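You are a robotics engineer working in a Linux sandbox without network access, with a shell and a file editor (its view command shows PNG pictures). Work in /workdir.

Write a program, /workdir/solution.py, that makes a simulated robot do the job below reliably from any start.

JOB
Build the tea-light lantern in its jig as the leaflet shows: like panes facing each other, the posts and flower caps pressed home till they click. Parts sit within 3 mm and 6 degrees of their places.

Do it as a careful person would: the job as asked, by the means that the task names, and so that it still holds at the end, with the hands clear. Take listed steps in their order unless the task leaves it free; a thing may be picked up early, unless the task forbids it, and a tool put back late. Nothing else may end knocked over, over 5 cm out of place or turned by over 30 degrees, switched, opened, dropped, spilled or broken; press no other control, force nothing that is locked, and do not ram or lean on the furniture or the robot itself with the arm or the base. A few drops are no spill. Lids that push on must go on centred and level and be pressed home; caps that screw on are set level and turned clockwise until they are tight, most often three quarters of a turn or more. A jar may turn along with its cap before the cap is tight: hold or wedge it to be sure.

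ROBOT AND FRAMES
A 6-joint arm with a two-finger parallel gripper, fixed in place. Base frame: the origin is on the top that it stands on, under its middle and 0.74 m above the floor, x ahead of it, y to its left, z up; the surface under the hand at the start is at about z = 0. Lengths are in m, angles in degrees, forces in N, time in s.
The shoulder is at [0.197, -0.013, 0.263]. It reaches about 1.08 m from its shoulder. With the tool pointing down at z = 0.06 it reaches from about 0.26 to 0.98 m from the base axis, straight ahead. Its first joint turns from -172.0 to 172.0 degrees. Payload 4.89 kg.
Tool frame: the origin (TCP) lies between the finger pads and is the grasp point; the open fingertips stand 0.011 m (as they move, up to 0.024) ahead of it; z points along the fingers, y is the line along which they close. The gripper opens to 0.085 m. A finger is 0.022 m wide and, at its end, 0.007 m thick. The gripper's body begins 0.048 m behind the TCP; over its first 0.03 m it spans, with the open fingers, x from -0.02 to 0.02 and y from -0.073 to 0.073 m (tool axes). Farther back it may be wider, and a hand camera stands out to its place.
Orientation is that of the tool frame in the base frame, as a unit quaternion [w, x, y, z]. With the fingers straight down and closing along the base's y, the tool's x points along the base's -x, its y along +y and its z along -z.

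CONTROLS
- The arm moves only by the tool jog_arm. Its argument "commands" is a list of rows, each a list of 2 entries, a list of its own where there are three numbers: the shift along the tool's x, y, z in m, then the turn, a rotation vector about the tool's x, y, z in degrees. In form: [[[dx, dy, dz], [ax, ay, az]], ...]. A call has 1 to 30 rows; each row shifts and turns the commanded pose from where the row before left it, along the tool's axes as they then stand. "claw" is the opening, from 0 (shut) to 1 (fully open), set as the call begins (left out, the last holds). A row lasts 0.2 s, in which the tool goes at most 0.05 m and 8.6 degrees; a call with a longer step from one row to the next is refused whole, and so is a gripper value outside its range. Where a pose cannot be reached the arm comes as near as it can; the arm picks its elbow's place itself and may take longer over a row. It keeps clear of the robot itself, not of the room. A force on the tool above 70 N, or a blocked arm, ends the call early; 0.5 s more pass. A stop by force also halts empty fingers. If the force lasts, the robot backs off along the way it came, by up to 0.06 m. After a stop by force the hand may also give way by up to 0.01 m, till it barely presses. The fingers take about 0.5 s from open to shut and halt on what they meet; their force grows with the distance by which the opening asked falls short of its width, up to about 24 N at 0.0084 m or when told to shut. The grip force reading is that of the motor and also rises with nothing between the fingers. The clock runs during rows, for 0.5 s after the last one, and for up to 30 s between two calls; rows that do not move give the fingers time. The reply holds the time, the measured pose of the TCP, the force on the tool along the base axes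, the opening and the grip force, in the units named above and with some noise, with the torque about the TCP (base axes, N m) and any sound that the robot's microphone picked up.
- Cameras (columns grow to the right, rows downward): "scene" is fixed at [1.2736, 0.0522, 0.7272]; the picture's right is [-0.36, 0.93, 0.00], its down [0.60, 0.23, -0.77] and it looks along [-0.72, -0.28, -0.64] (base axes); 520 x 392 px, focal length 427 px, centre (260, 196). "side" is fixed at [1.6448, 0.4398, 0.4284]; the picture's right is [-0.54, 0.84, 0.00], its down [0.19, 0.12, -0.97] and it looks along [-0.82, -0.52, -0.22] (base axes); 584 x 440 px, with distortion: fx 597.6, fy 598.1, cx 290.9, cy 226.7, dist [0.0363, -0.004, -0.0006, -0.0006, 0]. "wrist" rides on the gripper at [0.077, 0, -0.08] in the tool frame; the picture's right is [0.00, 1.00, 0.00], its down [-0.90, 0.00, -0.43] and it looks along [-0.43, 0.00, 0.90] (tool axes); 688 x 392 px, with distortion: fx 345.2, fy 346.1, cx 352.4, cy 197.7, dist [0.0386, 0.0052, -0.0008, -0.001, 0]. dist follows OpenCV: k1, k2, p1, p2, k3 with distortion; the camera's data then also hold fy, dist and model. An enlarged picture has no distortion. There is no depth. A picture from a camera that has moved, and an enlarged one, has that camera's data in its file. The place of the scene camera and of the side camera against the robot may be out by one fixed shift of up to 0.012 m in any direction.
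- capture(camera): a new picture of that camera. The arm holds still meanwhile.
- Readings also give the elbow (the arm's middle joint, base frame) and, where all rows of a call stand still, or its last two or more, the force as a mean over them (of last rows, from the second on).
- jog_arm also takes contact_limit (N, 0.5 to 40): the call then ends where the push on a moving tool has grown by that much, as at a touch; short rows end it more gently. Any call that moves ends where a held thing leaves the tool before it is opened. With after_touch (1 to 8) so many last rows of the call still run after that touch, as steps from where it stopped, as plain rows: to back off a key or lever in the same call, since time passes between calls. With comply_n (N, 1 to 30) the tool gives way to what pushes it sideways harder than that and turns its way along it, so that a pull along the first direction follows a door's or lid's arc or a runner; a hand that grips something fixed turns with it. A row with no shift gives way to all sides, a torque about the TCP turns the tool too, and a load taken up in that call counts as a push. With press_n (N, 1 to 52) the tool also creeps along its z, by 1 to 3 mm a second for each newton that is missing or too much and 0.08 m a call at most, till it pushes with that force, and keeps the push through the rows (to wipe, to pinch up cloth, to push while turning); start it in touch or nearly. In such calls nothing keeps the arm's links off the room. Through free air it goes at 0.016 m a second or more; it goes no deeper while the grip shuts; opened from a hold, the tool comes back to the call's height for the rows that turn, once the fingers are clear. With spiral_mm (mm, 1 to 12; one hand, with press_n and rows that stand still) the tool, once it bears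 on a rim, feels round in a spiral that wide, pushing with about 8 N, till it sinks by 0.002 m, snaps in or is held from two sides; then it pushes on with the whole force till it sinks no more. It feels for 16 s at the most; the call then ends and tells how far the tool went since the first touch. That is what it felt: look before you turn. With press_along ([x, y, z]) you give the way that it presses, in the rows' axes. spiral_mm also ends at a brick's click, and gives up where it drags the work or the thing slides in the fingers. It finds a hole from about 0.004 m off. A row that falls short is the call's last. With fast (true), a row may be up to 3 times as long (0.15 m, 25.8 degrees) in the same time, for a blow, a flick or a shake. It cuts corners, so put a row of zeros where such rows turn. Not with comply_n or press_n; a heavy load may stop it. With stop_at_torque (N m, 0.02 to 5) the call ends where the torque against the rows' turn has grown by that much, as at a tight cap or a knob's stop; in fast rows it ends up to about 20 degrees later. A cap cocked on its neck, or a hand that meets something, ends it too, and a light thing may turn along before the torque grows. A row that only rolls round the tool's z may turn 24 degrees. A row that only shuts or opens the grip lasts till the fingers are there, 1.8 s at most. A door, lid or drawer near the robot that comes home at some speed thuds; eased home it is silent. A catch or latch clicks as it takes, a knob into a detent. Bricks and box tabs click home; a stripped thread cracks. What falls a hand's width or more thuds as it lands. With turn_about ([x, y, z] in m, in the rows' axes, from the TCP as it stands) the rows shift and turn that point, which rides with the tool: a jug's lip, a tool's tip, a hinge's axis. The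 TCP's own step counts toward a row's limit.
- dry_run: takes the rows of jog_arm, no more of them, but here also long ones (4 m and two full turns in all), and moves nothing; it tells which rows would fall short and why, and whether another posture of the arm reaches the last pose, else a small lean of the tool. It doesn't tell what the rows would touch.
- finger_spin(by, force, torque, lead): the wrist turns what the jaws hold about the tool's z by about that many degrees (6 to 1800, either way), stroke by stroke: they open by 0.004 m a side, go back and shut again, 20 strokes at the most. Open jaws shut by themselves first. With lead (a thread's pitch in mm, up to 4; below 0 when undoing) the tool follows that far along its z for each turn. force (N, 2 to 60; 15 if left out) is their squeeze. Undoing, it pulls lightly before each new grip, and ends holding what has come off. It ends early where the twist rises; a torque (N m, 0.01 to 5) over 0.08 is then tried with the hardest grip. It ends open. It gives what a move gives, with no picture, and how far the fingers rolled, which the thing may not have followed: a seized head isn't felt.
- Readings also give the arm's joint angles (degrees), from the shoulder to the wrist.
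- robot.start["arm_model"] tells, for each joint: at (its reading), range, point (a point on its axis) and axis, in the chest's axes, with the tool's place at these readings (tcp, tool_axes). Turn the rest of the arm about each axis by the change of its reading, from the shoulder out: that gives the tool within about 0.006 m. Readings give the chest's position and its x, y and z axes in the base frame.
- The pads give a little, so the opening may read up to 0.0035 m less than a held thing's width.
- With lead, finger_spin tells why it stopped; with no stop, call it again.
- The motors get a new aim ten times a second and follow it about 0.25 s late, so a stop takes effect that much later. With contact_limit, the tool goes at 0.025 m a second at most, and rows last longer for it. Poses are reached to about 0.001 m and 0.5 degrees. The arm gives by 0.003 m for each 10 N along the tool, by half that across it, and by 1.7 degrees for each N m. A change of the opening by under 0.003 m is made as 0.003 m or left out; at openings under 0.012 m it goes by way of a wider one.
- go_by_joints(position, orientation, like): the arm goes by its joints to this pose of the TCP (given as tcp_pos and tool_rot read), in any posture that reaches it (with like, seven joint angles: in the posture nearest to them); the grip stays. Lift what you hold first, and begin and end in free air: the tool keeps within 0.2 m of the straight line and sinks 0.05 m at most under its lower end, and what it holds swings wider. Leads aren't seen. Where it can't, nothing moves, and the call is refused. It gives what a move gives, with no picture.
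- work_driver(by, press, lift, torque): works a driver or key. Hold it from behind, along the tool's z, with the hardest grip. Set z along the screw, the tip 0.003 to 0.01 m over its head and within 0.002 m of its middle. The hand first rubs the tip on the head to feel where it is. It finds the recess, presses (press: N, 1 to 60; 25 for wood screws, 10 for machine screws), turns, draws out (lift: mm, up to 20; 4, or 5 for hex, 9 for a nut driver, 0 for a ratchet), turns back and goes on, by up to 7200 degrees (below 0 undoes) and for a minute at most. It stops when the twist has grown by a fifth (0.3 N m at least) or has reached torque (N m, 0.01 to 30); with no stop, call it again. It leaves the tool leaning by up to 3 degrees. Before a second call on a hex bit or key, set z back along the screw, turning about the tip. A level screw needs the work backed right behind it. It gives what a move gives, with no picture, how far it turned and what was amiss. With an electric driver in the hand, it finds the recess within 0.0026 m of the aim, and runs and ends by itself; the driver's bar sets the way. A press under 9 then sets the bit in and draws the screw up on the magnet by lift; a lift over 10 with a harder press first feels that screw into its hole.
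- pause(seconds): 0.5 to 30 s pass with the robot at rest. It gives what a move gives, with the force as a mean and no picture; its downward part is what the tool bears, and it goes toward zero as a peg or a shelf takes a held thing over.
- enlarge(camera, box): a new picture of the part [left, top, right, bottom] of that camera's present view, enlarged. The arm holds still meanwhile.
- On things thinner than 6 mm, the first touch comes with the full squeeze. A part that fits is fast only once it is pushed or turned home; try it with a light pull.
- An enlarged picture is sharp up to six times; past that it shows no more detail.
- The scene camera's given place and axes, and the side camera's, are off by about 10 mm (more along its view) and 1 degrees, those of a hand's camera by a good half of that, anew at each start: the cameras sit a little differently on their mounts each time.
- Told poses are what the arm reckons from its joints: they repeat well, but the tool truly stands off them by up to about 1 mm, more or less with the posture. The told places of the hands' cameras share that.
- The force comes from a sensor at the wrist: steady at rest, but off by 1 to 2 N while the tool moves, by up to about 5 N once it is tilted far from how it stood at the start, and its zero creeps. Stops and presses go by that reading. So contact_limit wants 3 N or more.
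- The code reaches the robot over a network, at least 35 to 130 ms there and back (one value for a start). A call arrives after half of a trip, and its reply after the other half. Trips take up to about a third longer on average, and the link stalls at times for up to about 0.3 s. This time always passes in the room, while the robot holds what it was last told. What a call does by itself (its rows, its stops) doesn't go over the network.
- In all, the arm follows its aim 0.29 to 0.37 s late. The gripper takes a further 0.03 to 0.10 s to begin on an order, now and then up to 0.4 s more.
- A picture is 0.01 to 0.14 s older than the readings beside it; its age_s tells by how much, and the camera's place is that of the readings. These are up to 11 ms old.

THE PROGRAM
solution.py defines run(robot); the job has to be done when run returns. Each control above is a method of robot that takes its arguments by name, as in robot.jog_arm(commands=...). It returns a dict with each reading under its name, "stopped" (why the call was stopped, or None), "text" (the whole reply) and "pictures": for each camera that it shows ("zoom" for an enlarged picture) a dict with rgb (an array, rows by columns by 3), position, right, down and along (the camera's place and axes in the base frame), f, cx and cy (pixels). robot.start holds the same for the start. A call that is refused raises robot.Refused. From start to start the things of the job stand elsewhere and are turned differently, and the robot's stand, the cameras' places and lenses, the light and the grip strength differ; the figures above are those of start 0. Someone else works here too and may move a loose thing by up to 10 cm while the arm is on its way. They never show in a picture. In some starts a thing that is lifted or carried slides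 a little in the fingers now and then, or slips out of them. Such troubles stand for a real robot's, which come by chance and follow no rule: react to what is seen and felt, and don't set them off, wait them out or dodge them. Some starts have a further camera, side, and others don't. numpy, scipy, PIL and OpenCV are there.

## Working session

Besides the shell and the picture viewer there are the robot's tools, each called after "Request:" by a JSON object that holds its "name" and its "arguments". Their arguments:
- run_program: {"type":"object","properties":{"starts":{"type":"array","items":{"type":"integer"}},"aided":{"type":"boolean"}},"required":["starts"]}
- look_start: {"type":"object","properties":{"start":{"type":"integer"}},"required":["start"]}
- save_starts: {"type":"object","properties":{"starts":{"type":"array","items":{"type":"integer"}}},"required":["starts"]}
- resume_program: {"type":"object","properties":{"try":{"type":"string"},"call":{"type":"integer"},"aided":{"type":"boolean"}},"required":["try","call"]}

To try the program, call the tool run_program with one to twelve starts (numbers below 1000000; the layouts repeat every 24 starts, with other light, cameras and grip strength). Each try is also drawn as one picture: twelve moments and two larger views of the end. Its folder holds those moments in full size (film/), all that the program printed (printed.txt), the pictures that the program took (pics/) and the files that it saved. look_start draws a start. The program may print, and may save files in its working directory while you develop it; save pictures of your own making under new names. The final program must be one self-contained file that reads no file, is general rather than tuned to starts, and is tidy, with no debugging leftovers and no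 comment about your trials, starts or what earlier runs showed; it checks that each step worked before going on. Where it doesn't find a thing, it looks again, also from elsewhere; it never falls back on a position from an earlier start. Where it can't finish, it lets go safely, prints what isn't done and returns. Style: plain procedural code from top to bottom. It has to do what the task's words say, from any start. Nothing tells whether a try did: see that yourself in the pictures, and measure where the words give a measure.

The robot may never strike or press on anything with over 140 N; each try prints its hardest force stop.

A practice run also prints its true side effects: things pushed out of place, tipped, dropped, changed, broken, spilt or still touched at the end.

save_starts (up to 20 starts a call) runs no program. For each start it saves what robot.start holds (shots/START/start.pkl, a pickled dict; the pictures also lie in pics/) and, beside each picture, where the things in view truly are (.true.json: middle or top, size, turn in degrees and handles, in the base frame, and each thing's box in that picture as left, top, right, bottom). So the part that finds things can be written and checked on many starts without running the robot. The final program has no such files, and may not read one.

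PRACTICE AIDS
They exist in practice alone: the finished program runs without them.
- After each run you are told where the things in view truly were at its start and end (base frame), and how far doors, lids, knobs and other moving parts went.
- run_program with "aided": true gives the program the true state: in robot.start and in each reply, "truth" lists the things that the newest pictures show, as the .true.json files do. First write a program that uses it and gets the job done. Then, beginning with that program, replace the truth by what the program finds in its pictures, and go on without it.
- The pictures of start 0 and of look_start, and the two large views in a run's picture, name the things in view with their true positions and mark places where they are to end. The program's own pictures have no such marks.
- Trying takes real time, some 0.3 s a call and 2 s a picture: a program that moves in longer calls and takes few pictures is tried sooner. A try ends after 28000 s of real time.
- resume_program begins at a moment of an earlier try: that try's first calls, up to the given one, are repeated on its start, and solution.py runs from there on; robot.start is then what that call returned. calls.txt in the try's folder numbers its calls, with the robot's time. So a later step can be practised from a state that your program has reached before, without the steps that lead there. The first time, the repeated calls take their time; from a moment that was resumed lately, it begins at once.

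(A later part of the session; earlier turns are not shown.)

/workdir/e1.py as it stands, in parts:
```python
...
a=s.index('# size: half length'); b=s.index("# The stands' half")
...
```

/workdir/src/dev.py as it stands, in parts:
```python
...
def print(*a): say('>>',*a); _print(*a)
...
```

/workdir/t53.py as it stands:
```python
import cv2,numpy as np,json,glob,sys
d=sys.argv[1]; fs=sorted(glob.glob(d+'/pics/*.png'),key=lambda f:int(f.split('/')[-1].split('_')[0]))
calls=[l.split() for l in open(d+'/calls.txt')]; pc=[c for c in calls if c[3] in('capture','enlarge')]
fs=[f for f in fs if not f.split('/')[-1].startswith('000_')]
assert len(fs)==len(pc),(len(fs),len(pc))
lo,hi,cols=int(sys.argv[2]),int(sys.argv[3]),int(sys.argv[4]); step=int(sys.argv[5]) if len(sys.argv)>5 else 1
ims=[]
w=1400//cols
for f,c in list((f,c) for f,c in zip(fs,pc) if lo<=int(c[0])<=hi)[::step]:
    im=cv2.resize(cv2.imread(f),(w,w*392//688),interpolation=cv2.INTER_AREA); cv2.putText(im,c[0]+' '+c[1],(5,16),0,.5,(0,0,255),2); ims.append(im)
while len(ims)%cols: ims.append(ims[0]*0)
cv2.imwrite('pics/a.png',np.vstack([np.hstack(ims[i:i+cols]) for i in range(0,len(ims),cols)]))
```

```bash
cd /workdir; cat src/10_base.py src/30_models.py src/40_plan.py
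```

```text
"""Build the tea-light lantern: cup, tea light, posts, panes, roof frame and flower caps.

Things are found by their colours, measured by their edges with the wrist camera, measured again
in the hand, set in by feel, and looked at once more. Lengths are in m, angles in degrees.
"""
import cv2
import numpy as np
from scipy.ndimage import gaussian_filter1d
from scipy.optimize import least_squares
from scipy.spatial.transform import Rotation

UP = np.array([0.0, 0.0, 1.0])

# The arm: first joint's axis, shoulder height, link lengths and wrist offsets.
AXIS, SHOULDER_Z = np.array([0.06, 0.0, 0.0]), 0.263
UPPER_ARM, FOREARM, SIDE_OFFSET, WRIST_LINK, TOOL_LENGTH = 0.425, 0.392, 0.134, 0.100, 0.242
FULL_OPENING = 0.0852

# Its base plate and its mast as boxes: a point, half length, half width, bottom and top.
BODY = [((0, -0.035, 0), (0.152, 0.185, 0, 0.098)), ((-0.1, -0.18, 0), (0.036, 0.036, 0, 1.5))]

# The wrist camera's nominal place, and its right, down and along axes, in the tool frame.
LENS_AT = np.array([0.077, 0.0, -0.079])
LENS_AXES = Rotation.from_matrix(np.array([[0, 1, 0], [-0.9028, 0, -0.43], [-0.43, 0, 0.9028]]).T).as_matrix()

now = {}      # the robot, its readings, its aim, its load, and the trail of the part that is on its way
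known = {}    # the poses of the things that have been found
seen_in = {}  # the wrist picture in which each of them was last found
waiting = {}  # for each kind of part, the places in its stand that are still filled
built = []    # the parts that are set in


class Trouble(Exception):
    """A step has not worked."""


# ---------------------------------------------------------------- poses (4 x 4 matrices)

def pose(position=(0, 0, 0), turn=(0, 0, 0)):
    """The pose at a position with a rotation vector; of several rows, as many poses."""
    T = np.zeros(np.broadcast(position, turn).shape[:-1] + (4, 4))
    T[..., :3, :3], T[..., :3, 3], T[..., 3, 3] = Rotation.from_rotvec(turn, degrees=True).as_matrix(), position, 1
    return T


def spin(yaw):
    return pose(turn=yaw * UP)


def shifted(T, shift):
    moved = T.copy()
    moved[:3, 3] += shift
    return moved


def raised(T, height):
    return shifted(T, height * UP)


def inverse(T):
    return np.linalg.inv(T)


def carry(T, points):
    origin = T[:3, 3] if T.ndim == 2 else T[:, None, :3, 3]
    return np.asarray(points, float) @ T[..., :3, :3].swapaxes(-1, -2) + origin


def turn_of(T):
    return Rotation.from_matrix(T[:3, :3]).as_rotvec(degrees=True)


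def gap(A, B):
    return np.linalg.norm(A[:3, 3] - B[:3, 3])


def angle_between(A, B):
    return np.linalg.norm(turn_of(inverse(A) @ B))


def wrap(angle):
    return (angle + 180) % 360 - 180


def hand(position, heading, tilt=0.0):
    """Fingers down and the camera facing the heading; tilt swings the fingertips that way and lowers the camera."""
    return pose(position, heading * UP) @ pose(turn=(0, 180 - tilt, 0))


def grid(*axes):
    return np.stack(np.meshgrid(*axes, indexing="ij"), -1).reshape(-1, len(axes)).astype(float)


def copies(points, places):
    return (np.reshape(places, (-1, 1, 3)) + points).reshape(-1, 3)


# ---------------------------------------------------------------- moving the tool

def read(reply):
    w, x, y, z = reply["tool_rot"]
    now["at"] = pose(reply["tcp_pos"], Rotation.from_quat([x, y, z, w]).as_rotvec(degrees=True))
    now["width"] = reply["gripper_width"]
    now["clicked"] = now.get("clicked") or any(word in str(reply.get("heard")) for word in ("snap", "click"))
    return reply


def line(A, B, step=0.045):
    turn = turn_of(inverse(A) @ B)
    count = int(max(1, np.ceil(gap(A, B) / step), np.ceil(np.linalg.norm(turn) / 8.3)))
    return [shifted(A @ pose(turn=turn * k), (B - A)[:3, 3] * k) for k in np.arange(1, count + 1) / count]


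def rows_through(poses):
    changes = [inverse(A) @ B for A, B in zip([now["aim"]] + poses, poses)]
    return [[T[:3, 3].tolist(), turn_of(T).tolist()] for T in changes]


def move(*poses, step=0.045, rest=0, opening=None, **options):
    """Take the tool through these poses, then stand still for some rows. Tells if it was stopped."""
    ends = (now["aim"], *poses)
    rows = rows_through([T for A, B in zip(ends, poses) for T in line(A, B, step)]) + [[[0, 0, 0], [0, 0, 0]]] * rest
    if opening is not None:
        options["claw"] = min(1.0, opening / FULL_OPENING)
    for first in range(0, len(rows), 30):
        stopped = read(now["robot"].jog_arm(commands=rows[first:first + 30], **options))["stopped"]
        if stopped:
            break
    on_aim = not stopped and gap(ends[-1], now["at"]) < 0.0008 and angle_between(ends[-1], now["at"]) < 0.5
    now["aim"] = ends[-1] if on_aim else now["at"]
    if now["load"]:
        now["trail"][1:] = [now["at"][:3, 3]]
        if "left the tool" in str(stopped) or now["width"] < 0.001:
            now["load"] = None
            raise Trouble("it slipped out of the fingers")
    return bool(stopped)


def fingertip(opening):
    """How far the fingertips stand ahead of the TCP at an opening."""
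    return np.interp(opening, [0, 0.02, 0.032, 0.047, 0.06, 0.072, 0.085],
                     [0.0238, 0.0237, 0.023, 0.0215, 0.019, 0.016, 0.011])


# ---------------------------------------------------------------- the parts
# A part's frame lies in the middle of its underside, a post's at its shoulder. The frames of the
# foot, the stands and the leaflet lie on the table, the leaflet's under its lower edge.

FOOT_TOP, PITCH, POST_HEIGHT, PEG_TIP = 0.027, 0.048, 0.098, 0.107
CORNERS = PITCH * np.array([[1, 1, 0], [-1, 1, 0], [-1, -1, 0], [1, -1, 0]])
SHEET, FACE = pose(turn=(63.2, 0, 0)), pose((0, 0, 0.048), (90, 0, 0))

RING_EDGES = np.vstack([circle(0.0312 * UP, 0.0229, -YELLOW), circle(0.0312 * UP, 0.0271, YELLOW)])
SOCKET_EDGES = oblong(FOOT_TOP * UP, 0.0061, 0.0061, -BRIGHT, 5)
CUP_EDGES = np.vstack([circle(0.011 * UP, 0.0225, YELLOW, 48), circle(0.011 * UP, 0.0207, -BRIGHT, 32)])
CUP_BOTTOM_EDGES = np.vstack([circle(0 * UP, 0.02105, BRIGHT, 40), circle(0.0013 * UP, 0.0219, YELLOW, 40)])
LIGHT_EDGES = circle(0.016 * UP, 0.0183, PINK, 48)
LIGHT_BOTTOM_EDGES = circle(0.0005 * UP, 0.0187, ANY, 48)
CAP_EDGES = circle(0.0065 * UP, 0.01255, (0, -0.5, 1), 40)
CAP_BOTTOM_EDGES = circle(0 * UP, 0.0153, YELLOW, 40)
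RIB_EDGES = all_round(np.vstack([
    edge((0.009, 0.0045, POST_HEIGHT), (0.009, 0.0085, POST_HEIGHT), (1, 0, 0), ANY, 3, UP),
    edge((0.004, 0.0045, POST_HEIGHT), (0.004, 0.0085, POST_HEIGHT), (-1, 0, 0), BRIGHT, 4, UP)]))
POST_EDGES = np.vstack([RIB_EDGES, all_round(np.vstack([
    edge((0.009, 0.009, 0.003), (0.009, 0.009, 0.09), (0, 1, 0), ANY, 8, (1, 0, 0)),
    edge((0.009, 0.0022, 0.003), (0.009, 0.0022, 0.088), (0, -1, 0), BRIGHT, 6, (1, 0, 0)),
    edge((0.009, 0.0022, 0.094), (0.009, 0.004, POST_HEIGHT), (0, -1, 0), BRIGHT, 4, (1, 0, 0)),
    edge((0.009, 0.0066, 0), (0.009, 0.0082, 0), -UP, ANY, 8, (1, 0, 0))]))])
TENON_EDGES = all_round(np.vstack([
    edge((0.006, 0.006, -0.011), (0.006, 0.006, -0.002), (0, 1, 0), ANY, 5, (1, 0, 0)),
    edge((0.006, 0, -0.012), (0.006, 0.005, -0.012), -UP, ANY, 5, (1, 0, 0))]))
TIP_EDGES = all_round(np.vstack([
    edge((0.0045, 0, 0), (0.0045, 0.0016, 0), -UP, BRIGHT, 4, (1, 0, 0)),
    edge((0.0058, 0, 0), (0.0058, 0.0016, 0), -UP, -BRIGHT, 3, (1, 0, 0)),
    edge((0.009, 0.003, 0), (0.009, 0.0082, 0), -UP, ANY, 8, (1, 0, 0)),
    edge((0.006, 0, -0.0111), (0.006, 0.0015, -0.0111), -UP, ANY, 3, (1, 0, 0)),
    edge((0.009, 0.009, 0.001), (0.009, 0.009, 0.008), (0, 1, 0), ANY, 6, (1, 0, 0)),
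    edge((0.009, 0.0021, 0.002), (0.009, 0.0021, 0.008), (0, -1, 0), BRIGHT, 6, (1, 0, 0))]))
ROOF_EDGES = np.vstack([
    oblong(0.012 * UP, 0.066, 0.066, ANY, 10, SIDE_HIDDEN), oblong(0 * UP, 0.066, 0.066, ANY, 10, SIDE_SEEN),
    oblong(0.012 * UP, 0.036, 0.036, ANY, 10, SIDE_SEEN), oblong(0 * UP, 0.036, 0.036, ANY, 10, SIDE_HIDDEN),
    *(circle(corner + 0.0195 * UP, 0.0128, BRIGHT, 20) for corner in CORNERS)])

# size: half length, half width, bottom and top.  turn: after how many degrees it fits again.
# width: between the pads.  sides: where along its y it may be held.  low: the fingertips' height on it.
# inset: how far up the pads its middle lies.  hover, lift: what clears it, and what clears its neighbours.
# entry: how high over its seat it begins to go in.  short: how far over its seat it may be let go.
# play: how far off its seat it may look at the end.  press: the height of its top, if it has to click.
# waiting, held, seated: how far it may be off in each state, along (mm) and about its own axes.
PARTS = {
    "cup": dict(
        edges=CUP_EDGES, size=(0.0225, 0.0225, 0, 0.011), turn=15, width=0.045, sides=[0],
        low=0.003, inset=0.005, hover=0.033, lift=0.04, entry=0.0042, short=0.003, play=0.0025, press=None,
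        waiting=(8, 8, 0, 0, 0, 0), held=(2, 1, 6, 5, 15, 0), seated=(8, 8, 0, 0, 0, 0)),
    "tea light": dict(
        edges=LIGHT_EDGES, size=(0.019, 0.019, 0, 0.016), turn=15, width=0.038, sides=[0],
        low=0.005, inset=0.005, hover=0.036, lift=0.04, entry=0.009, short=0.007, play=0.0028, press=None,
        waiting=(8, 8, 0, 0, 0, 0), held=(2, 1, 6, 5, 15, 0), seated=(8, 8, 0, 0, 0, 0)),
    "post": dict(
        edges=POST_EDGES, size=(0.009, 0.009, -0.012, PEG_TIP), turn=90, width=0.018, sides=[0],
        low=0.061, inset=0.02, hover=0.071, lift=0.13, entry=0.012, short=0.004, play=0.002, press=PEG_TIP,
        waiting=(6, 6, 0, 0, 0, 5), held=(0.5, 0.9, 45, 0.4, 7, 1), seated=(8, 8, 0, 0, 0, 0)),
    "pane": dict(
        size=(0.0425, 0.0015, 0, 0.096), turn=180, width=0.003, sides=[0],
        low=0.06, inset=0.02, hover=0.061, lift=0.11, entry=PEG_TIP, short=0.012, play=0.002, press=None,
        waiting=(6, 6, 0, 2.5, 0, 5), held=(0.5, 0.5, 40, 0.3, 0.5, 0.5), seated=(0, 8, 0, 0, 0, 1.5)),
    "roof frame": dict(
        edges=ROOF_EDGES, size=(0.066, 0.066, 0, 0.012), turn=90, width=0.03, sides=[-0.051, 0.051],
        low=0.002, inset=0.005, hover=0.035, lift=0.04, entry=0.009, short=0.004, play=0.0018, press=None,
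        waiting=(6, 6, 0, 0, 0, 4), held=(2, 1, 6, 5, 3, 0.5), seated=(8, 8, 0, 0, 0, 0)),
    "cap": dict(
        edges=CAP_EDGES, size=(0.016, 0.016, 0, 0.006), turn=15, width=0.031, sides=[0],
        low=-0.005, inset=0.005, hover=0.036, lift=0.03, entry=0.005, short=0.008, play=0.002, press=0.006,
        waiting=(6, 6, 0, 0, 0, 0), held=(0.3, 0.5, 8, 15, 5, 0), seated=(8, 8, 0, 0, 0, 0))}

# The jig's plate, its fences and the foot in it, as boxes.
JIG = [(0.093, 0.093, 0, 0.009), (0.081, 0.045, 0, 0.021), (0.045, 0.081, 0, 0.021), (0.067, 0.067, 0, FOOT_TOP)]

# The stands' half length, half width and height, and the places of the parts in them.
STANDS = {"post": (0.11, 0.03, 0.020), "pane": (0.115, 0.052, 0.026), "cap": (0.105, 0.03, 0.016)}
SLOTS = {"post": grid(0.055 * np.arange(-1.5, 2), [0], [0.020]),
         "pane": grid([-0.0575, 0.0575], [-0.0285, 0.0285], [0.006]),
         "cap": grid(0.052 * np.arange(-1.5, 2), [0], [0.023])}

# The jig is screwed to a table in a corner. From the jig, facing the leaflet: the wall behind, the
# wall to the right, and the strip at the back where odds and ends stand, as boxes.
SURROUNDINGS = [((0, 1.45, 0), (3, 1, -1, 3)), ((1.78, 0, 0), (1, 3, -1, 3)), ((0, 0.4, 0), (0.8, 0.07, 0, 0.2))]


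def pane_edges(colour):
    """The edges of a pane seen end on: in its stand, in the fingers, and between the posts."""
    top = all_round(edge((0, 0.0015, 0.096), (0.04, 0.0015, 0.096), (0, 1, 0), colour, 7), 180)
    sides, whole_sides = (
        all_round(edge((0.0425, 0.0015, z), (0.0425, 0.0015, 0.094), (0, 1, 0), colour, count, (1, 0, 0)), 180)
        for z, count in ((0.025, 8), (0.002, 12)))
    *end, bottom = (edge((-0.0425, -0.0006, z), (-0.0425, 0.0006, z), (-1, 0, 0), shade, 10, (facing, 0, 0))
                    for z, shade, facing in ((0.096, ANY, -1), (0.096, colour, 1), (0, colour, -1)))
    held = np.vstack([top, whole_sides, *end, bottom])
    return dict(edges=np.vstack([top, sides, *end, placed(spin(180), np.vstack(end))]),
                held_edges=held[held[:, 0] < 0], seated_edges=top,
                outline=box_outline(0.048 * UP, (0.0425, 0.0015, 0.048), colour))


def part_at(kind, seat, **details):
    return dict(PARTS[kind], kind=kind, seat=seat, **details)


# The leaflet's steps, with each part's seat in the foot's frame.
STEPS = ([part_at("cup", pose(FOOT_TOP * UP)), part_at("tea light", pose((FOOT_TOP + 0.002) * UP))]
         + [part_at("post", pose(corner + FOOT_TOP * UP)) for corner in CORNERS]
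         + [part_at("pane", spin(yaw) @ pose((0, PITCH, FOOT_TOP)), colour=name, **pane_edges(colour))
            for name, colour, yaws in (("orange", ORANGE, (0, 180)), ("blue", BLUE, (90, 270))) for yaw in yaws]
         + [part_at("roof frame", pose((FOOT_TOP + POST_HEIGHT) * UP))]
         + [part_at("cap", pose(corner + (FOOT_TOP + POST_HEIGHT + 0.016) * UP)) for corner in CORNERS])


def middle_of(part):
    return np.mean(part["size"][2:]) * UP


def look_of(name):
    """The look of a thing or of its stand, and after how many degrees it looks the same again."""
    if name == "foot":
        return [("dark", np.vstack([disc(0.014, FOOT_TOP), outline(0.035, 0.035, FOOT_TOP)])),
                ("dark", outline(0.062, 0.062, FOOT_TOP)), ("wood", outline(0.087, 0.087, 0.009)),
                ("table", outline(0.106, 0.106, 0.004))], 90
    if name == "leaflet":
        return [("white", carry(SHEET, grid([0, -0.2, -0.1, 0.1, 0.2], [0.004, 0.01], [0]))),
                ("white", carry(SHEET, grid(np.linspace(-0.2, 0.2, 9), np.linspace(0.01, 0.29, 7), [0]))),
                ("white", carry(SHEET, grid([-0.204, 0.204], np.linspace(0.01, 0.29, 9), [0]))),
                ("table wood", grid(np.linspace(-0.2, 0.2, 11), [-0.012], [0])),
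                ("table", grid([-0.225, 0.225], [0, 0.02], [0]))], 360
    if name == "cup":
        return [("brass gleam", disc(0.019, 0.008)), ("table wood", ring(0.029, 0.006))], 0
    if name == "tea light":
        return [("pink", disc(0.0155, 0.016)), ("table wood", ring(0.028, 0.010))], 0
    if name == "roof frame":
        return [("table", np.vstack([0.012 * UP, outline(0.027, 0.027, 0.008)])), ("dark", outline(0.04, 0.04, 0.012)),
                ("dark", outline(0.063, 0.063, 0.012)), ("wood post", copies(disc(0.009, 0.021), CORNERS)),
                ("table", outline(0.075, 0.075, 0.006))], 90
    half_x, half_y, top = STANDS[name]
    colours, points = {"post": ("post dark", grid([-0.005, 0.005], [-0.005, 0.005], [0.035, 0.065, 0.09])),
                       "pane": ("orange blue", grid([-0.038, 0.038], [0], [0.03, 0.05, 0.07, 0.09])),
                       "cap": ("white red pink", disc(0.009, 0.006))}[name]
    overhang = colours if name == "pane" else ""
    return [("wood " + colours, np.vstack([top * UP, outline(half_x - 0.012, half_y - 0.012, top)])),
            (colours, copies(points, waiting[name])),
            ("wood " + overhang, outline(half_x - 0.004, half_y - 0.004, top)),
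            ("table " + overhang, outline(half_x + 0.010, half_y + 0.010, top / 2))], 360


def lies_of(part):
    """The ways that a part may lie after a fall: its attitudes, its look, its edges and their spans,
    and the turns about its y that leave it looking much the same."""
    kind, upright, overturned, spans = part["kind"], [(0, 0, 0)], [(180, 0, 0)], (4, 4, 4, 12, 12, 0)
    if kind == "cup":
        return [(attitudes, [("brass gleam", disc(0.019, 0.005)), ("brass gleam", ring(0.02, z)),
                             ("not brass gleam", ring(0.026, 0.002 + 0.6 * z))], edges, spans, [0])
                for attitudes, z, edges in ((upright, 0.011, CUP_EDGES), (overturned, 0, CUP_BOTTOM_EDGES))]
    if kind == "tea light":
        return [(attitudes, [(colours, disc(0.016, z)), ("not " + colours, ring(0.021, z))], edges, spans, [0])
                for attitudes, colours, z, edges in ((upright, "pink", 0.016, LIGHT_EDGES),
                                                     (overturned, "white robot", 0, LIGHT_BOTTOM_EDGES))]
    if kind == "roof frame":
        around = [("not dark", outline(0.027, 0.027, 0.008)), ("not dark", outline(0.073, 0.073, 0.006))]
        return [(upright, look_of(kind)[0][1:4] + around, ROOF_EDGES, (4, 4, 5, 5, 5, 4), [0])]
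    if kind == "cap":
        flower = [("white red pink", disc(0.0105, 0.0065)), ("red pink", disc(0.004, 0.0065)),
                  ("not white red pink", ring(0.0145, 0.004))]
        hollow = [("brass gleam", disc(0.01, 0.004)), ("brass gleam orange", ring(0.0135, 0.001)),
                  ("not brass gleam orange", ring(0.018, 0.001))]
        return [(upright, flower, CAP_EDGES, (3, 3, 3, 20, 20, 0), [0]),
                (overturned, hollow, CAP_BOTTOM_EDGES, (3, 3, 3, 20, 20, 0), [0])]
    if kind == "post":
        along = grid([0], [0], np.linspace(0.003, 0.095, 8))
        dull, lit = ([(inside + " dark", grid([0], [0], np.linspace(-0.009, 0.103, 15))),
                      (inside, copies(grid([-0.0065, 0.0065], [-0.0065, 0.0065], [0]), along)),
                      (outside, copies(ring(0.017, 0, 4), along)), (outside, grid([0], [0], [-0.017, 0.112]))]
                     for inside, outside in (("post", "not post"), ("post wood", "not post wood dark")))
        edges, spans, lying = np.vstack([POST_EDGES, TENON_EDGES]), (3, 3, 6, 4, 4, 30), [(0, 90, 0)]
        return [(upright, dull, edges, spans, [0, 0]), (lying, dull, edges, spans, [0, 180, 180]),
                (lying, lit, edges, spans, [0, 180, 180])]
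    colour = part["colour"]
    return [(upright + [(0, 90, 0), (90, 0, 0)], [(colour, carry(FACE, outline(0.039, 0.0445, 0))),
                                                  ("not " + colour, carry(FACE, outline(0.048, 0.0535, 0))),
                                                  ("not " + colour, carry(FACE, ring(0.023, 0)))],
             part["outline"], (5, 5, 5, 6, 6, 6), [0, 90, 90])]


def edges_of(name):
    """The edges of a loose thing or of its stand."""
    if name not in STANDS:
        return PARTS[name]["edges"]
    half_x, half_y, top = STANDS[name]
    return np.vstack([oblong(top * UP, half_x, half_y, WARM, 12, SIDE_HIDDEN),
                      oblong(0 * UP, half_x, half_y, WARM, 12, SIDE_SEEN)])


def lantern_edges():
    """The edges that show the foot's pose at the present stage."""
    kinds = [part["kind"] for part in built]
    if "roof frame" in kinds:
        return placed(built[kinds.index("roof frame")]["seat"], ROOF_EDGES)
    return np.vstack([RING_EDGES] + [placed(pose(corner + FOOT_TOP * UP), RIB_EDGES) if k < kinds.count("post")
                                     else placed(pose(corner), SOCKET_EDGES) for k, corner in enumerate(CORNERS)])


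# ---------------------------------------------------------------- choosing poses and ways

def posture(T):
    """For a tool pose: the first and last joints, the stretch from shoulder to wrist, and the arm's links as balls."""
    wrist = T[:3, 3] - TOOL_LENGTH * T[:3, 2]
    x, y, _ = wrist - AXIS
    swing = np.arctan2(y, x) - np.arcsin(min(1.0, SIDE_OFFSET / np.hypot(x, y)))
    out, left = np.array([np.cos(swing), np.sin(swing), 0]), np.array([-np.sin(swing), np.cos(swing), 0])
    link = np.cross(T[:3, 2], left)
    link /= np.linalg.norm(link)
    knuckle = wrist - WRIST_LINK * link
    ahead, above = (knuckle - AXIS) @ out, knuckle[2] - SHOULDER_Z
    stretch = np.hypot(ahead, above) * np.sign(ahead)
    roll = np.arctan2(np.cross(link, -T[:3, 0]) @ T[:3, 2], -link @ T[:3, 0])
    bend = np.arccos(np.clip((stretch ** 2 + UPPER_ARM ** 2 - FOREARM ** 2) / (2 * stretch * UPPER_ARM), -1, 1))
    rise = np.arctan2(above, ahead) + bend
    elbow = AXIS + SHOULDER_Z * UP + UPPER_ARM * (np.cos(rise) * out + np.sin(rise) * UP)
    links = np.vstack([wrist, knuckle, np.linspace(knuckle - SIDE_OFFSET * left, elbow, 9), elbow + 0.15 * left])
    return np.degrees(swing), np.degrees(roll), stretch, np.c_[links, [0.06] * 11 + [0.08]]


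def hand_balls(opening, load=None):
    """Fingers, gripper, camera and any load (a part and its pose) as balls in the tool frame: x, y, z, radius."""
    finger = [(0.007, 0.0035, 0.004, 0.004), (0.007, 0.004, 0.012, 0.004), (0.005, 0.006, 0.021, 0.006),
              (0.005, 0.007, 0.032, 0.007), (0.004, 0.016, 0.052, 0.015)]
    balls = [(x * sx, (opening / 2 + y) * sy, fingertip(opening) - back, radius)
             for x, y, back, radius in finger for sx in (-1, 1) for sy in (-1, 1)]
    balls += [(0, (0.04 + opening / 6) * sy, -0.06, 0.022) for sy in (-1, 1)]
    balls += [(0, 0, -back, 0.042) for back in (0.09, 0.13, 0.17)] + [(0.078, 0, -0.093, 0.03)]
    if load:
        half_x, half_y, bottom, top = load[0]["size"]
        corners = carry(load[1], grid(np.linspace(-half_x, half_x, 5), np.linspace(-half_y, half_y, 5), [bottom, top]))
        balls += np.c_[corners, np.zeros(len(corners))].tolist()
    return np.array(balls)


def lowest(T, balls):
    return (carry(T, balls[:, :3])[:, 2] - balls[:, 3]).min()


def parts_in_place():
    """The kinds and poses of the parts that are built in or waiting."""
    return ([(part["kind"], known["foot"] @ part["seat"]) for part in built]
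            + [(kind, known[kind] @ pose(slot)) for kind in PARTS if kind in known for slot in waiting[kind]])


def facing_leaflet(T):
    """The pose of the square foot, turned so that its y points towards the leaflet."""
    return max((T @ spin(yaw) for yaw in range(0, 360, 90)), key=lambda T: (inverse(T) @ known["leaflet"])[1, 3])


def walls_known():
    return "foot" in known and "leaflet" in known


def obstacles(but=None):
    """What stands on the table as boxes (inverse poses, half sizes), leaving out a part at this pose."""
    boxes = [(np.eye(4), (3, 3, -1, 0))] + [(pose(middle), size) for middle, size in BODY]
    if walls_known():
        table = facing_leaflet(known["foot"])
        boxes += [(table @ pose(middle), size) for middle, size in SURROUNDINGS]
    for name, T in known.items():
        if name == "foot":
            boxes += [(T, size) for size in JIG]
        elif name == "leaflet":
            boxes += [(T @ SHEET @ pose((0, 0.15, 0)), (0.225, 0.16, -0.02, 0.008)),
                      (T @ pose((0, 0.14, 0)), (0.22, 0.06, 0, 0.14))]
        elif name in STANDS:
            boxes.append((T, (*STANDS[name][:2], 0, STANDS[name][2])))
    boxes += [(T, PARTS[kind]["size"]) for kind, T in parts_in_place() if but is None or gap(T, but) > 0.001]
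    return (np.array([inverse(T @ pose((low + high) / 2 * UP)) for T, (_, _, low, high) in boxes]),
            np.array([(x, y, (high - low) / 2) for _, (x, y, low, high) in boxes]))


def distances(points, boxes):
    """How far each point (columns) lies outside each box (rows)."""
    frames, halves = boxes
    outside = np.abs(carry(frames, points)) - halves[:, None]
    return np.linalg.norm(np.maximum(outside, 0), axis=2) + np.minimum(outside.max(2), 0)


def room(T, balls, boxes):
    """The distance from each box to the hand and the arm at a tool pose."""
    balls = np.vstack([np.c_[carry(T, balls[:, :3]), balls[:, 3]], posture(T)[3]])
    return (distances(balls[:, :3], boxes) - balls[:, 3]).min(1)


def strain(T):
    """What a tool pose costs for being near the arm's limits; infinite if it is out of reach."""
    swing, roll, stretch, _ = posture(T)
    ahead, across = (T[:3, 3] - AXIS) @ spin(swing)[:3, 0], T[:3, 2] @ spin(swing)[:3, 1]
    in_range = 0.17 < stretch < 0.808 and abs(roll) < 172 and abs(swing) < 125
    clear_of_itself = ahead > 0.16 and across > -0.8 and T[2, 2] < -0.4
    if not (in_range and clear_of_itself):
        return np.inf
    return max(0, stretch - 0.77, 0.22 - stretch) * 50 + max(0, abs(roll) - 150) / 40


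def cost(T, balls, boxes):
    """What a tool pose costs for strain, for crowding, and for the wrist's turn from where it is now."""
    total = strain(T)
    if total < np.inf:
        free = room(T, balls, boxes)
        total += np.inf if free.min() < 0.0005 else 4 * np.sum(np.maximum(0, 1 - free / 0.02) ** 2)
    return total + abs(posture(T)[1] - posture(now["aim"])[1]) / 400


def cost_from_above(T, balls, boxes):
    """The cost of a tool pose that is reached from above."""
    total = cost(raised(T, 0.002), balls, boxes)
    above = (within_reach(raised(T, height)) for height in (0.05, 0.15))
    if total < np.inf and min(room(there, balls, boxes).min() for there in above) < 0.002:
        return np.inf
    return total


def easiest(choices):
    """The choice (cost, ...) that costs least, without its cost."""
    best = min(choices, key=lambda choice: choice[0], default=[np.inf])
    if best[0] == np.inf:
        raise Trouble("the hand has no room or reach for it")
    return best[1:]


def within_reach(T):
    """The pose, drawn in or pushed out until the arm reaches it."""
    out = (T[:3, 3] - AXIS) * [1, 1, 0]
    for _ in range(20):
        stretch = posture(T)[2]
        if 0.17 < stretch < 0.808:
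            break
        T = shifted(T, out / np.linalg.norm(out) * (0.01 if stretch < 0.5 else -0.01))
    return T


def arc(A, B, bulge):
    """A way round the base that keeps the last joint inside its range, and swings out by the bulge."""
    def terms(T):
        x, y, z = T[:3, 3] - AXIS
        heading = np.degrees(np.arctan2(-T[0, 1], T[1, 1]))
        swing, roll, _, _ = posture(T)
        rest = turn_of(inverse(hand((0, 0, 0), heading)) @ T)
        return np.array([np.arctan2(y, x), np.hypot(x, y), z, swing - roll + wrap(heading - swing + roll), *rest])

    def between(k):
        bearing, radius, z, heading, *rest = a + (b - a) * k
        radius += bulge * np.sin(np.pi * k)
        return hand(AXIS + [radius * np.cos(bearing), radius * np.sin(bearing), z], heading) @ pose(turn=rest)

    a, b = terms(A), terms(B)
    length = np.linalg.norm((b - a)[:3] * [max(a[1], b[1]), 1, 1]) + 2 * bulge
    count = int(max(1, np.ceil(length / 0.04), np.ceil(np.linalg.norm((b - a)[3:]) / 8)))
    return [within_reach(between(k)) for k in np.arange(1, count + 1) / count]


def can_follow(way):
    """Ask the arm about a way on which the tool tilts so far that it might meet the robot itself."""
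    if all(T[2, 2] < -0.75 for T in way):
        return True
    return "fall short" not in now["robot"].dry_run(commands=rows_through(way[::-1 - len(way) // 30][::-1]))["text"]


def way_to(goal, balls):
    """The lowest way to a pose that keeps well clear of everything, or else the least crowded one, if any.
    Longer ways pass above all the parts."""
    ends, boxes, crowded = (now["aim"], goal), obstacles(), []
    at_ends = [room(T, balls, boxes) for T in ends]
    far = np.hypot(*(goal - ends[0])[:2, 3]) > 0.12
    for height, bulge in grid(np.arange(0.17 if far else 0.05, 0.5, 0.04), [0, 0.08]):
        A, B = (within_reach(raised(T, max(0, height - lowest(T, balls)))) for T in ends)
        way = line(ends[0], A) + arc(A, B, bulge) + line(B, goal)
        way = [T for before, T in zip([ends[0]] + way, way) if not np.allclose(before, T, atol=1e-5)]
        free = np.array([room(T, balls, boxes) for T in way + [goal]])
        wish = [np.minimum(*(there + 0.2 * gap(T, end) for end, there in zip(ends, at_ends))) for T in way + [goal]]
        lack = (np.minimum(wish, 0.025) - free).max()
        if np.all(free > np.minimum(0.005, np.minimum(*at_ends)) - 0.003) and can_follow(way):
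            if lack < 0.003:
                return way
            crowded.append((lack, way))
    return easiest(crowded)[0] if crowded else None


def easiest_goal(choices, balls):
    """Of the cheaper of these choices (cost, pose), the first to which there is a way, if any."""
    for price, T in sorted(choices, key=lambda choice: choice[0])[:12]:
        if price < np.inf and way_to(T, balls) is not None:
            return T
    return None


def travel(goal, opening=None):
    """Go to a pose through free air, warily while the walls are not known, and come to rest there.
    If something is in the way, what was seen is in doubt."""
    way = way_to(goal, hand_balls(max(now["width"], opening or 0), now["load"]))
    if way is None:
        raise Trouble("the arm has no free way")
    wariness = {} if walls_known() else {"contact_limit": 12}
    if move(*way, rest=4, opening=opening, **wariness) or gap(goal, now["at"]) > 0.012:
        seen_in.clear()
        move(within_reach(raised(now["at"], 0.03)), step=0.01)
        raise Trouble("the arm did not get where it was sent")
```

```bash
cd /workdir; python3 t53.py runs/060_start150 600 740 5 1; python3 -c "
import cv2;print(cv2.imread('pics/a.png').shape)"
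```

```text
(1272, 1400, 3)
```

View /workdir/pics/a.png

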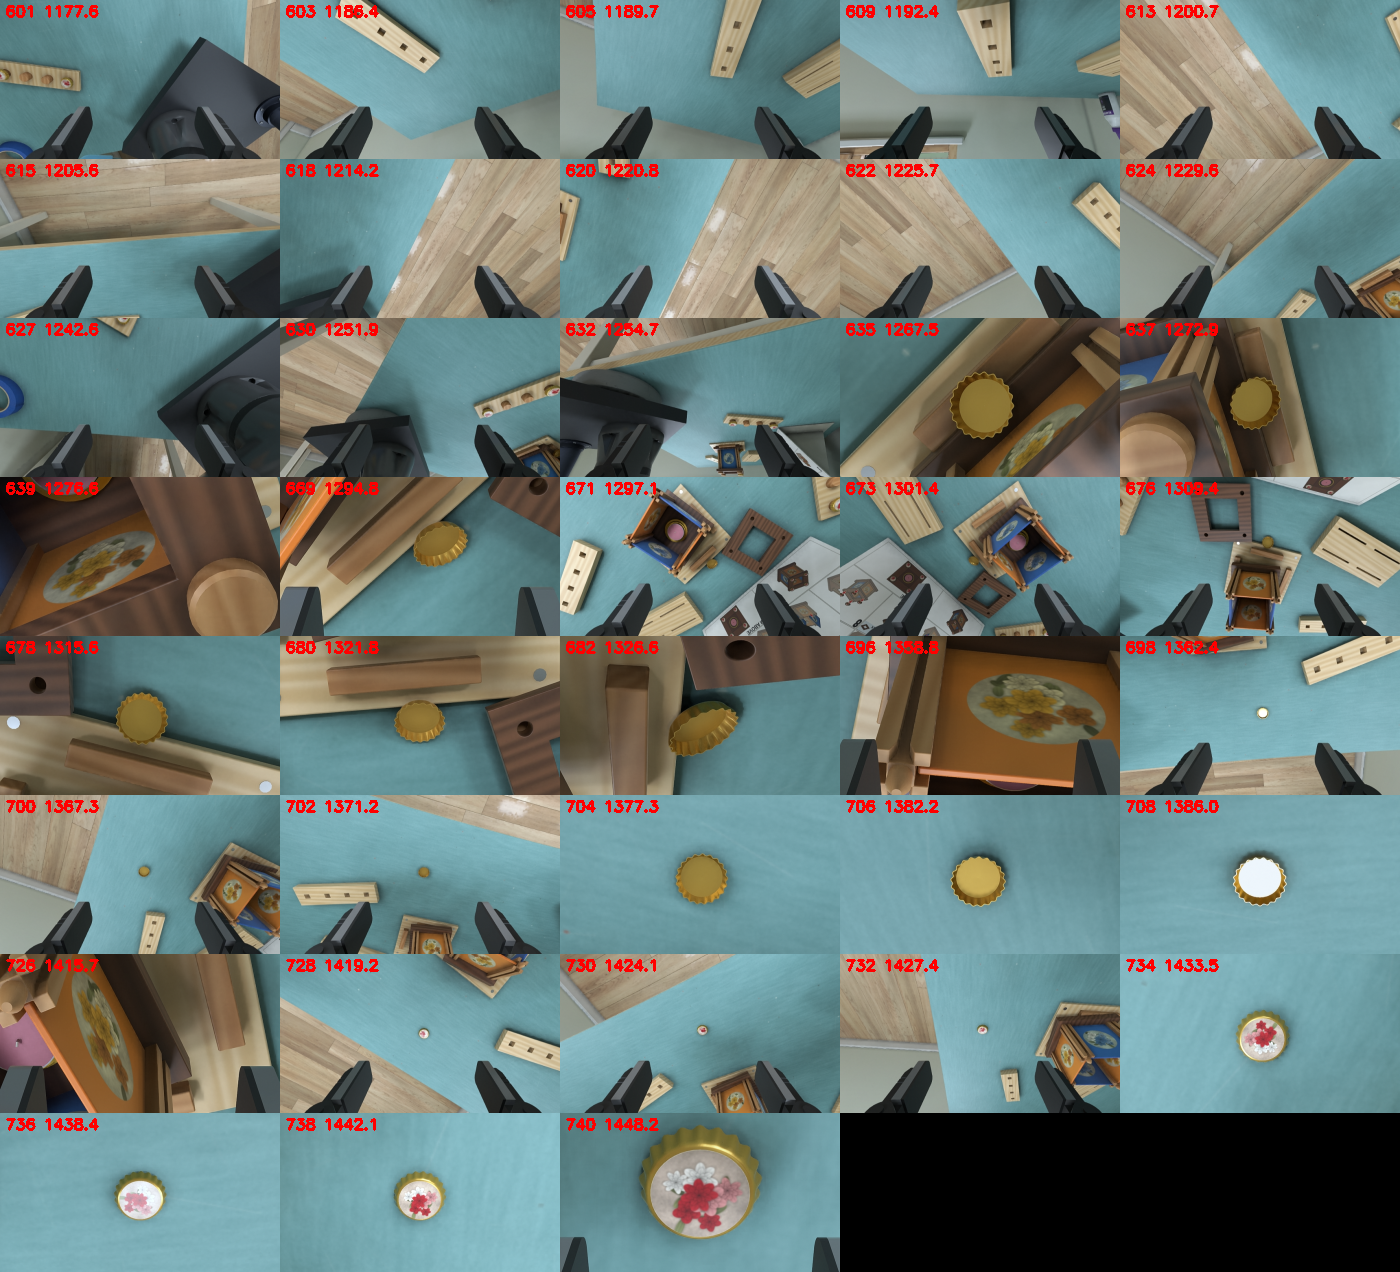

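```bash
cd /workdir; ls runs/060_start150 runs/060_start150/film; sed -n '636,672p' runs/060_start150/calls.txt; ls runs/060_start150/pics | sed -n '1,3p'; cat src/dev.py; cat mk.sh
```

```text
runs/060_start150:
calls.txt
film
film.png
pics
printed.txt
solution.py

runs/060_start150/film:
00_0s.png
01_48s.png
02_103s.png
03_193s.png
04_299s.png
05_460s.png
06_685s.png
07_855s.png
08_1070s.png
09_1393s.png
10_1725s.png
11_2061s.png
636 1272.9 s jog_arm
637 1272.9 s enlarge
638 1276.6 s jog_arm
639 1276.6 s enlarge
640 1280.7 s dry_run
641 1280.8 s dry_run
642 1283.9 s jog_arm
643 1284.8 s jog_arm
644 1286.5 s jog_arm
645 1287.6 s jog_arm
646 1288.8 s jog_arm
647 1289.8 s jog_arm
648 1290.1 s dry_run
649 1290.2 s dry_run
650 1290.2 s dry_run
651 1290.3 s dry_run
652 1290.4 s dry_run
653 1290.4 s dry_run
654 1290.5 s dry_run
655 1290.6 s dry_run
656 1290.6 s dry_run
657 1290.7 s dry_run
658 1290.8 s dry_run
659 1290.8 s dry_run
660 1290.9 s dry_run
661 1291.0 s dry_run
662 1291.0 s dry_run
663 1291.1 s dry_run
664 1291.2 s dry_run
665 1291.3 s dry_run
666 1291.3 s dry_run
667 1291.4 s dry_run
668 1294.7 s jog_arm
669 1294.8 s enlarge
670 1297.1 s jog_arm
671 1297.1 s capture
672 1301.4 s jog_arm
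000_scene.json
000_scene.png
000_side.json


# ================= dev only
import pickle, time as _time, traceback
LOG=[]; _T0=_time.process_time()
def ps(T): return f"{(T[:3,3]*1000).round(1).tolist()} {turn_of(T).round(1).tolist()}"
_read=read
def read(reply):
    now['reply']=reply
    if reply.get('heard') or (reply['stopped'] and 'changed by' not in reply['stopped']): say('  !',reply.get('heard'),(reply['stopped'] or '')[:60],reply['tcp_pos'])
    if 'left the tool' in str(reply['stopped']) or reply.get('heard') not in (None,'snap'):
        now['robot'].pause(seconds=1); say('  DROP from',(now['source'][:3,3]*1000).round().tolist() if 'source' in now else '')
        for cam in ('wrist','scene'):
            r=now['robot'].capture(camera=cam); LOG.append(dict(tag='drop '+cam,c=view_of(r['pictures'][cam],now['at'] if cam=='wrist' else None),mount=now['mount'],at=now['at'],load=now['load'],known=dict(known),waiting=dict(waiting),built=list(built),truth=r.get('truth'),t=reply['time_s']))
            say('   ',[(t['centre'],t['tilt']) for t in r.get('truth') or [] if now['kind'].split()[0] in t['name']])
    k=[k for k in reply if 'reach' in k]
    if k: say('  !',k)
    return _read(reply)
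def say(*a): LOG.append(dict(tag='say',text=' '.join(map(str,a)))); OUT.append(f"{now.get('reply',{}).get('time_s',0):5.0f} "+' '.join(map(str,a)))
OUT=[]
import sys as _sys
def caller(k=2):
    f=_sys._getframe(k); o=[]
    while f and len(o)<2:
        if f.f_code.co_name not in('measure','snap','<genexpr>','<lambda>'): o.append(f.f_code.co_name)
        f=f.f_back
    return o[0]
_snap=snap
def snap(around=None,margin=.008):
    v=_snap(around,margin); LOG.append(dict(tag=caller()+' '+now.get('kind',''),step=now.get('k'),c=dict(v),mount=now['mount'],at=now['at'],load=now['load'],known=dict(known),waiting=dict(waiting),built=list(built),truth=now['reply'].get('truth'),t=now['reply']['time_s'])); return v
_measure=measure
def measure(model,T,free,*a,**k):
    F,s,*rest=_measure(model,T,free,*a,**k); LOG[-1].update(model=model,T=T,free=free,found=F,share=s); n=sum('c' in e for e in LOG)-1; tr=''
    if caller()=='approach' and LOG[-1]['truth']: tr=versus(F)
    say(f'  #{n}',caller(),ps(inverse(T)@F),f'{s:.2f}',tr); return (F,s,*rest)
def nearest(T):
    sz=PARTS[now['kind']]['size']; c=(sz[2]+sz[3])/2*UP if now['kind']!='roof frame' else .0105*UP
    L=[t for t in now['reply'].get('truth') or [] if now['kind'].split()[0] in t['name'] and 'stand' not in t['name'] and 'rack' not in t['name']]
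    return (min(L,key=lambda t:np.linalg.norm(t['centre']-carry(T,c))) if L else None),c
def versus(T):
    t,c=nearest(T)
    return f"| true-est {((carry(inverse(T),t['centre'])-c)*1000).round(1).tolist()} t{t['tilt']}" if t else ''
_measure_load=measure_load
def measure_load(*a):
    _measure_load(*a); OUT[-1]+=versus(now['at']@now['load'][1])
_search=search
def search(view,look,period,near,radius,taken):
    T,s=_search(view,look,period,near,radius,taken); fl=_sys._getframe(1).f_locals; name=fl.get('other',fl.get('name')); now.setdefault('sr',[]).append(f"{name[:4]} {s:.2f}"+(f" d{gap(T,known[name])*1000:.0f}" if name in known else '')); return T,s
_look_at=look_at
def look_at(*a,**k):
    if now.get('sr'): say('  guess',', '.join(now.pop('sr')))
    v=_look_at(*a,**k); say(f"  #{sum('c' in e for e in LOG)-1} look",', '.join(now.pop('sr',[]))); return v
_move=move
def move(*p,**k):
    r=_move(*p,**k)
    if ('contact_limit' in k or 'press_n' in k) and caller()!='take' or r:
        h=''
        if now['load'] and 'seat' in now: d=inverse(known['foot']@now['seat'])@now['at']@now['load'][1]; h=(d[:3,3]*1000).round(1).tolist()
        say('  ',caller(),'spiral' if 'spiral_mm' in k else k.get('press_n','touch'),r,h,round(now['at'][2,3]*1000,1),now['reply']['ft_force'])
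    return r
_choose=choose_hold
def choose_hold(*a):
    h,T=_choose(*a); G=T@h['grip']; p=posture(G)
    if caller()!='is_seated': say('  NOTE grip' if caller()=='retrieve' else '  grip',(T[:2,3]*1000).round(),'tilt',h['tilt'],'low',h['low'],'roll',round(p[1]),'stretch',round(p[2],3),'room',(np.sort(room(G,hand_balls(opening_for(h)),obstacles(but=T)))[:3]*1000).round())
    return h,T
_best=best_stray
def best_stray(part,views,near,hints):
    s,T=_best(part,views,near,hints); say(f"  NOTE #{sum('c' in e for e in LOG)-1} stray {len(views)} views",(near[:2]*1000).round().tolist(),f'{s:.2f}',(carry(T,middle_of(part))*1000).round().tolist(),'t',round(np.degrees(np.arccos(np.clip(T[2,2],-1,1)))),versus(T))
    [e for e in LOG if 'c' in e][-1].update(stray=T,near=near,hints=hints,nviews=len(views),k=len(built))
    for v in views: v.pop('maps',None)
    return s,T
DROPS={}; ONLY=None
_travel=travel
def travel(goal,opening=None):
    k=now.get('k')
    if now['load'] and k in DROPS:
        f=DROPS.pop(k); rng=np.random.default_rng(k+int(abs(now['at'][0,3])*1e4)); way=way_to(goal,hand_balls(now['width'],now['load']))
        way=[T for T in way if T[2,3]>max(U[2,3] for U in way)-.03]; way=way[:max(1,int(len(way)*f))]; way.append(within_reach(way[-1]@pose(turn=rng.normal(size=3)*7)))
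        move(*way,rest=2); h=now['load'][0]; now['load']=None; move(rest=1,opening=h['width']+.01); now['robot'].pause(seconds=1.5); raise Trouble('DEV drop')
    return _travel(goal,opening)
_install=install
def install(part):
    now['k']=[p is part for p in STEPS].index(True)
    if ONLY and now['k'] not in ONLY: return
    now['kind']=part['kind']; now['seat']=part['seat']; say(part['kind'],part.get('colour','')); return _install(part)
_calibrate=calibrate
def calibrate():
    r=_calibrate(); say('calibrated',r,ps(known['foot']),ps(now['mount'])); return r
_print=print
def print(*a): say('>>',*a); _print(*a)
_run=run
def run(robot):
    try: _run(robot)
    except Exception: _print(traceback.format_exc()[-900:]); say(traceback.format_exc())
    finally:
        pickle.dump([e for e in LOG if 'c' in e],open('log.pkl','wb')); open('out.txt','w').write('\n'.join(OUT)+f'\ncpu {_time.process_time()-_T0:.0f}\n')
FLIPS={}; LOOKONLY=False
_fetch=fetch
def fetch(part):
    if now['k'] not in FLIPS: return _fetch(part)
    over=FLIPS.pop(now['k']); kind=part['kind']; locate(kind)
    hold,place=choose_hold(holds(part,(-65,) if over>100 else (-45,),(np.eye(4),),0,over,low=.001),[known[kind]])
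    found,there=approach(hold,place); waiting[kind]=waiting[kind][:0]; now.update(source=found,trail=[place[:3,3]])
    take(hold,found); put_down(); now['tried']=[]; now['source']=found
    if LOOKONLY:
        let_go(); near=now['trail'][-1]*[1,1,0]+.02*UP
        for d in (.38,.25):
            views=[]
            while len(views)<3 and go_and_look(near,d,views):
                views.append(snap(near+grid([-1,1],[-1,1],[0])*.05 if d<.3 else None))
            [e for e in LOG if 'c' in e][-1].update(near=near,nviews=len(views),hints=[found],k=now['k'])
            t=[t for t in now['reply']['truth'] if kind.split()[0] in t['name']]; say('NOTE flipped',sum('c' in e for e in LOG)-1,[(t['centre'],t['tilt']) for t in t])
            if t: near=np.array(t[0]['centre'])
        raise StopIteration
    raise Trouble('DEV flip')
_install2=install
def install(part):
    try: _install2(part)
    except StopIteration: pass

_survey=survey
def survey():
    _survey(); say('SURVEY',{k:(T[:2,3]*1000).round().tolist()+[round(turn_of(T)[2])] for k,T in known.items()})
cd /workdir; cat src/[0-9]*.py src/dev.py > solution.py; echo "$1" >> solution.py; python3 -m py_compile solution.py
```

```bash
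cd /workdir; cat > solution.py <<'E'
def run(robot):
    s=robot.start
    print({k:s[k] for k in s if k in('time_s','tcp_pos','tool_rot','ft_force','gripper_width','stopped','heard')})
    for cam in ('wrist','scene'):
        r=robot.capture(camera=cam)
    print([(t['name'],t['centre'],t.get('tilt')) for t in r.get('truth') or [] if any(w in t['name'] for w in ('cap','roof','foot'))])
E
```

```text
(no output)
```

Request:
{"name": "resume_program", "arguments": {"try": "060_start150", "call": 647, "aided": true}}

```text
start 150: the program ran to its end; ended at 1290 s after 2 calls; force stops 0; side effects: lantern pane is still touched; picture: runs/062_start150/film.png
truly, at the start (base frame, m): brass cup middle [0.408, -0.417, 0.006], turned -55.0 degrees; pink tea light middle [0.271, -0.133, 0.008], turned -59.0 degrees; orange pane middle [0.801, -0.295, 0.054], turned -58.0 degrees; blue pane middle [0.861, -0.393, 0.054], turned -58.0 degrees; orange pane middle [0.91, -0.363, 0.054], turned -58.0 degrees; blue pane middle [0.849, -0.265, 0.054], turned -58.0 degrees; roof frame middle [0.453, -0.137, 0.011], turned -137.0 degrees; corner post middle [0.632, -0.52, 0.068], turned -28.0 degrees; corner post middle [0.68, -0.546, 0.068], turned -28.0 degrees; corner post middle [0.728, -0.572, 0.068], turned -28.0 degrees; corner post middle [0.777, -0.598, 0.068], turned -28.0 degrees; flower cap middle [0.364, 0.054, 0.026], turned -69.0 degrees; flower cap middle [0.412, 0.073, 0.026], turned -19.0 degrees; flower cap middle [0.46, 0.092, 0.026], turned 31.0 degrees; flower cap middle [0.509, 0.111, 0.026], turned 81.0 degrees; lantern foot middle [0.591, -0.258, 0.02], turned -45.0 degrees
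truly, at the end (base frame, m): brass cup middle [0.59, -0.258, 0.038], turned -14.0 degrees; pink tea light middle [0.591, -0.257, 0.043], turned -77.0 degrees; orange pane middle [0.627, -0.221, 0.104], turned -45.0 degrees; blue pane middle [0.626, -0.29, 0.081], turned -134.0 degrees; orange pane middle [0.558, -0.29, 0.085], turned -45.0 degrees; blue pane middle [0.557, -0.222, 0.081], turned -134.0 degrees; roof frame middle [0.603, -0.064, 0.011], turned 150.0 degrees; corner post middle [0.591, -0.189, 0.076], turned -45.0 degrees; corner post middle [0.659, -0.256, 0.076], turned -45.0 degrees; corner post middle [0.524, -0.257, 0.085], turned -45.0 degrees; corner post middle [0.592, -0.324, 0.085], turned 45.0 degrees; flower cap middle [0.364, 0.054, 0.026], turned -69.0 degrees; flower cap middle [0.669, -0.047, 0.003], turned 72.0 degrees; flower cap middle [0.66, -0.18, 0.008], turned 177.0 degrees; flower cap middle [0.509, 0.111, 0.026], turned 81.0 degrees; lantern foot middle [0.588, -0.26, 0.026], turned -45.0 degrees
{'stopped': None, 'time_s': 1289.8, 'tcp_pos': [0.6419, -0.1958, 0.12], 'tool_rot': [-0.362, -0.27, 0.876, -0.168], 'ft_force': [1.4, 0.9, -2.7], 'gripper_width': 0.012}
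[('roof frame', [0.603, -0.064, 0.011], 179), ('flower cap', [0.364, 0.054, 0.026], 0), ('flower cap', [0.669, -0.047, 0.003], 179), ('flower cap', [0.66, -0.18, 0.008], 156), ('flower cap', [0.509, 0.111, 0.026], 0), ('lantern foot', [0.588, -0.26, 0.026], 5)]
```

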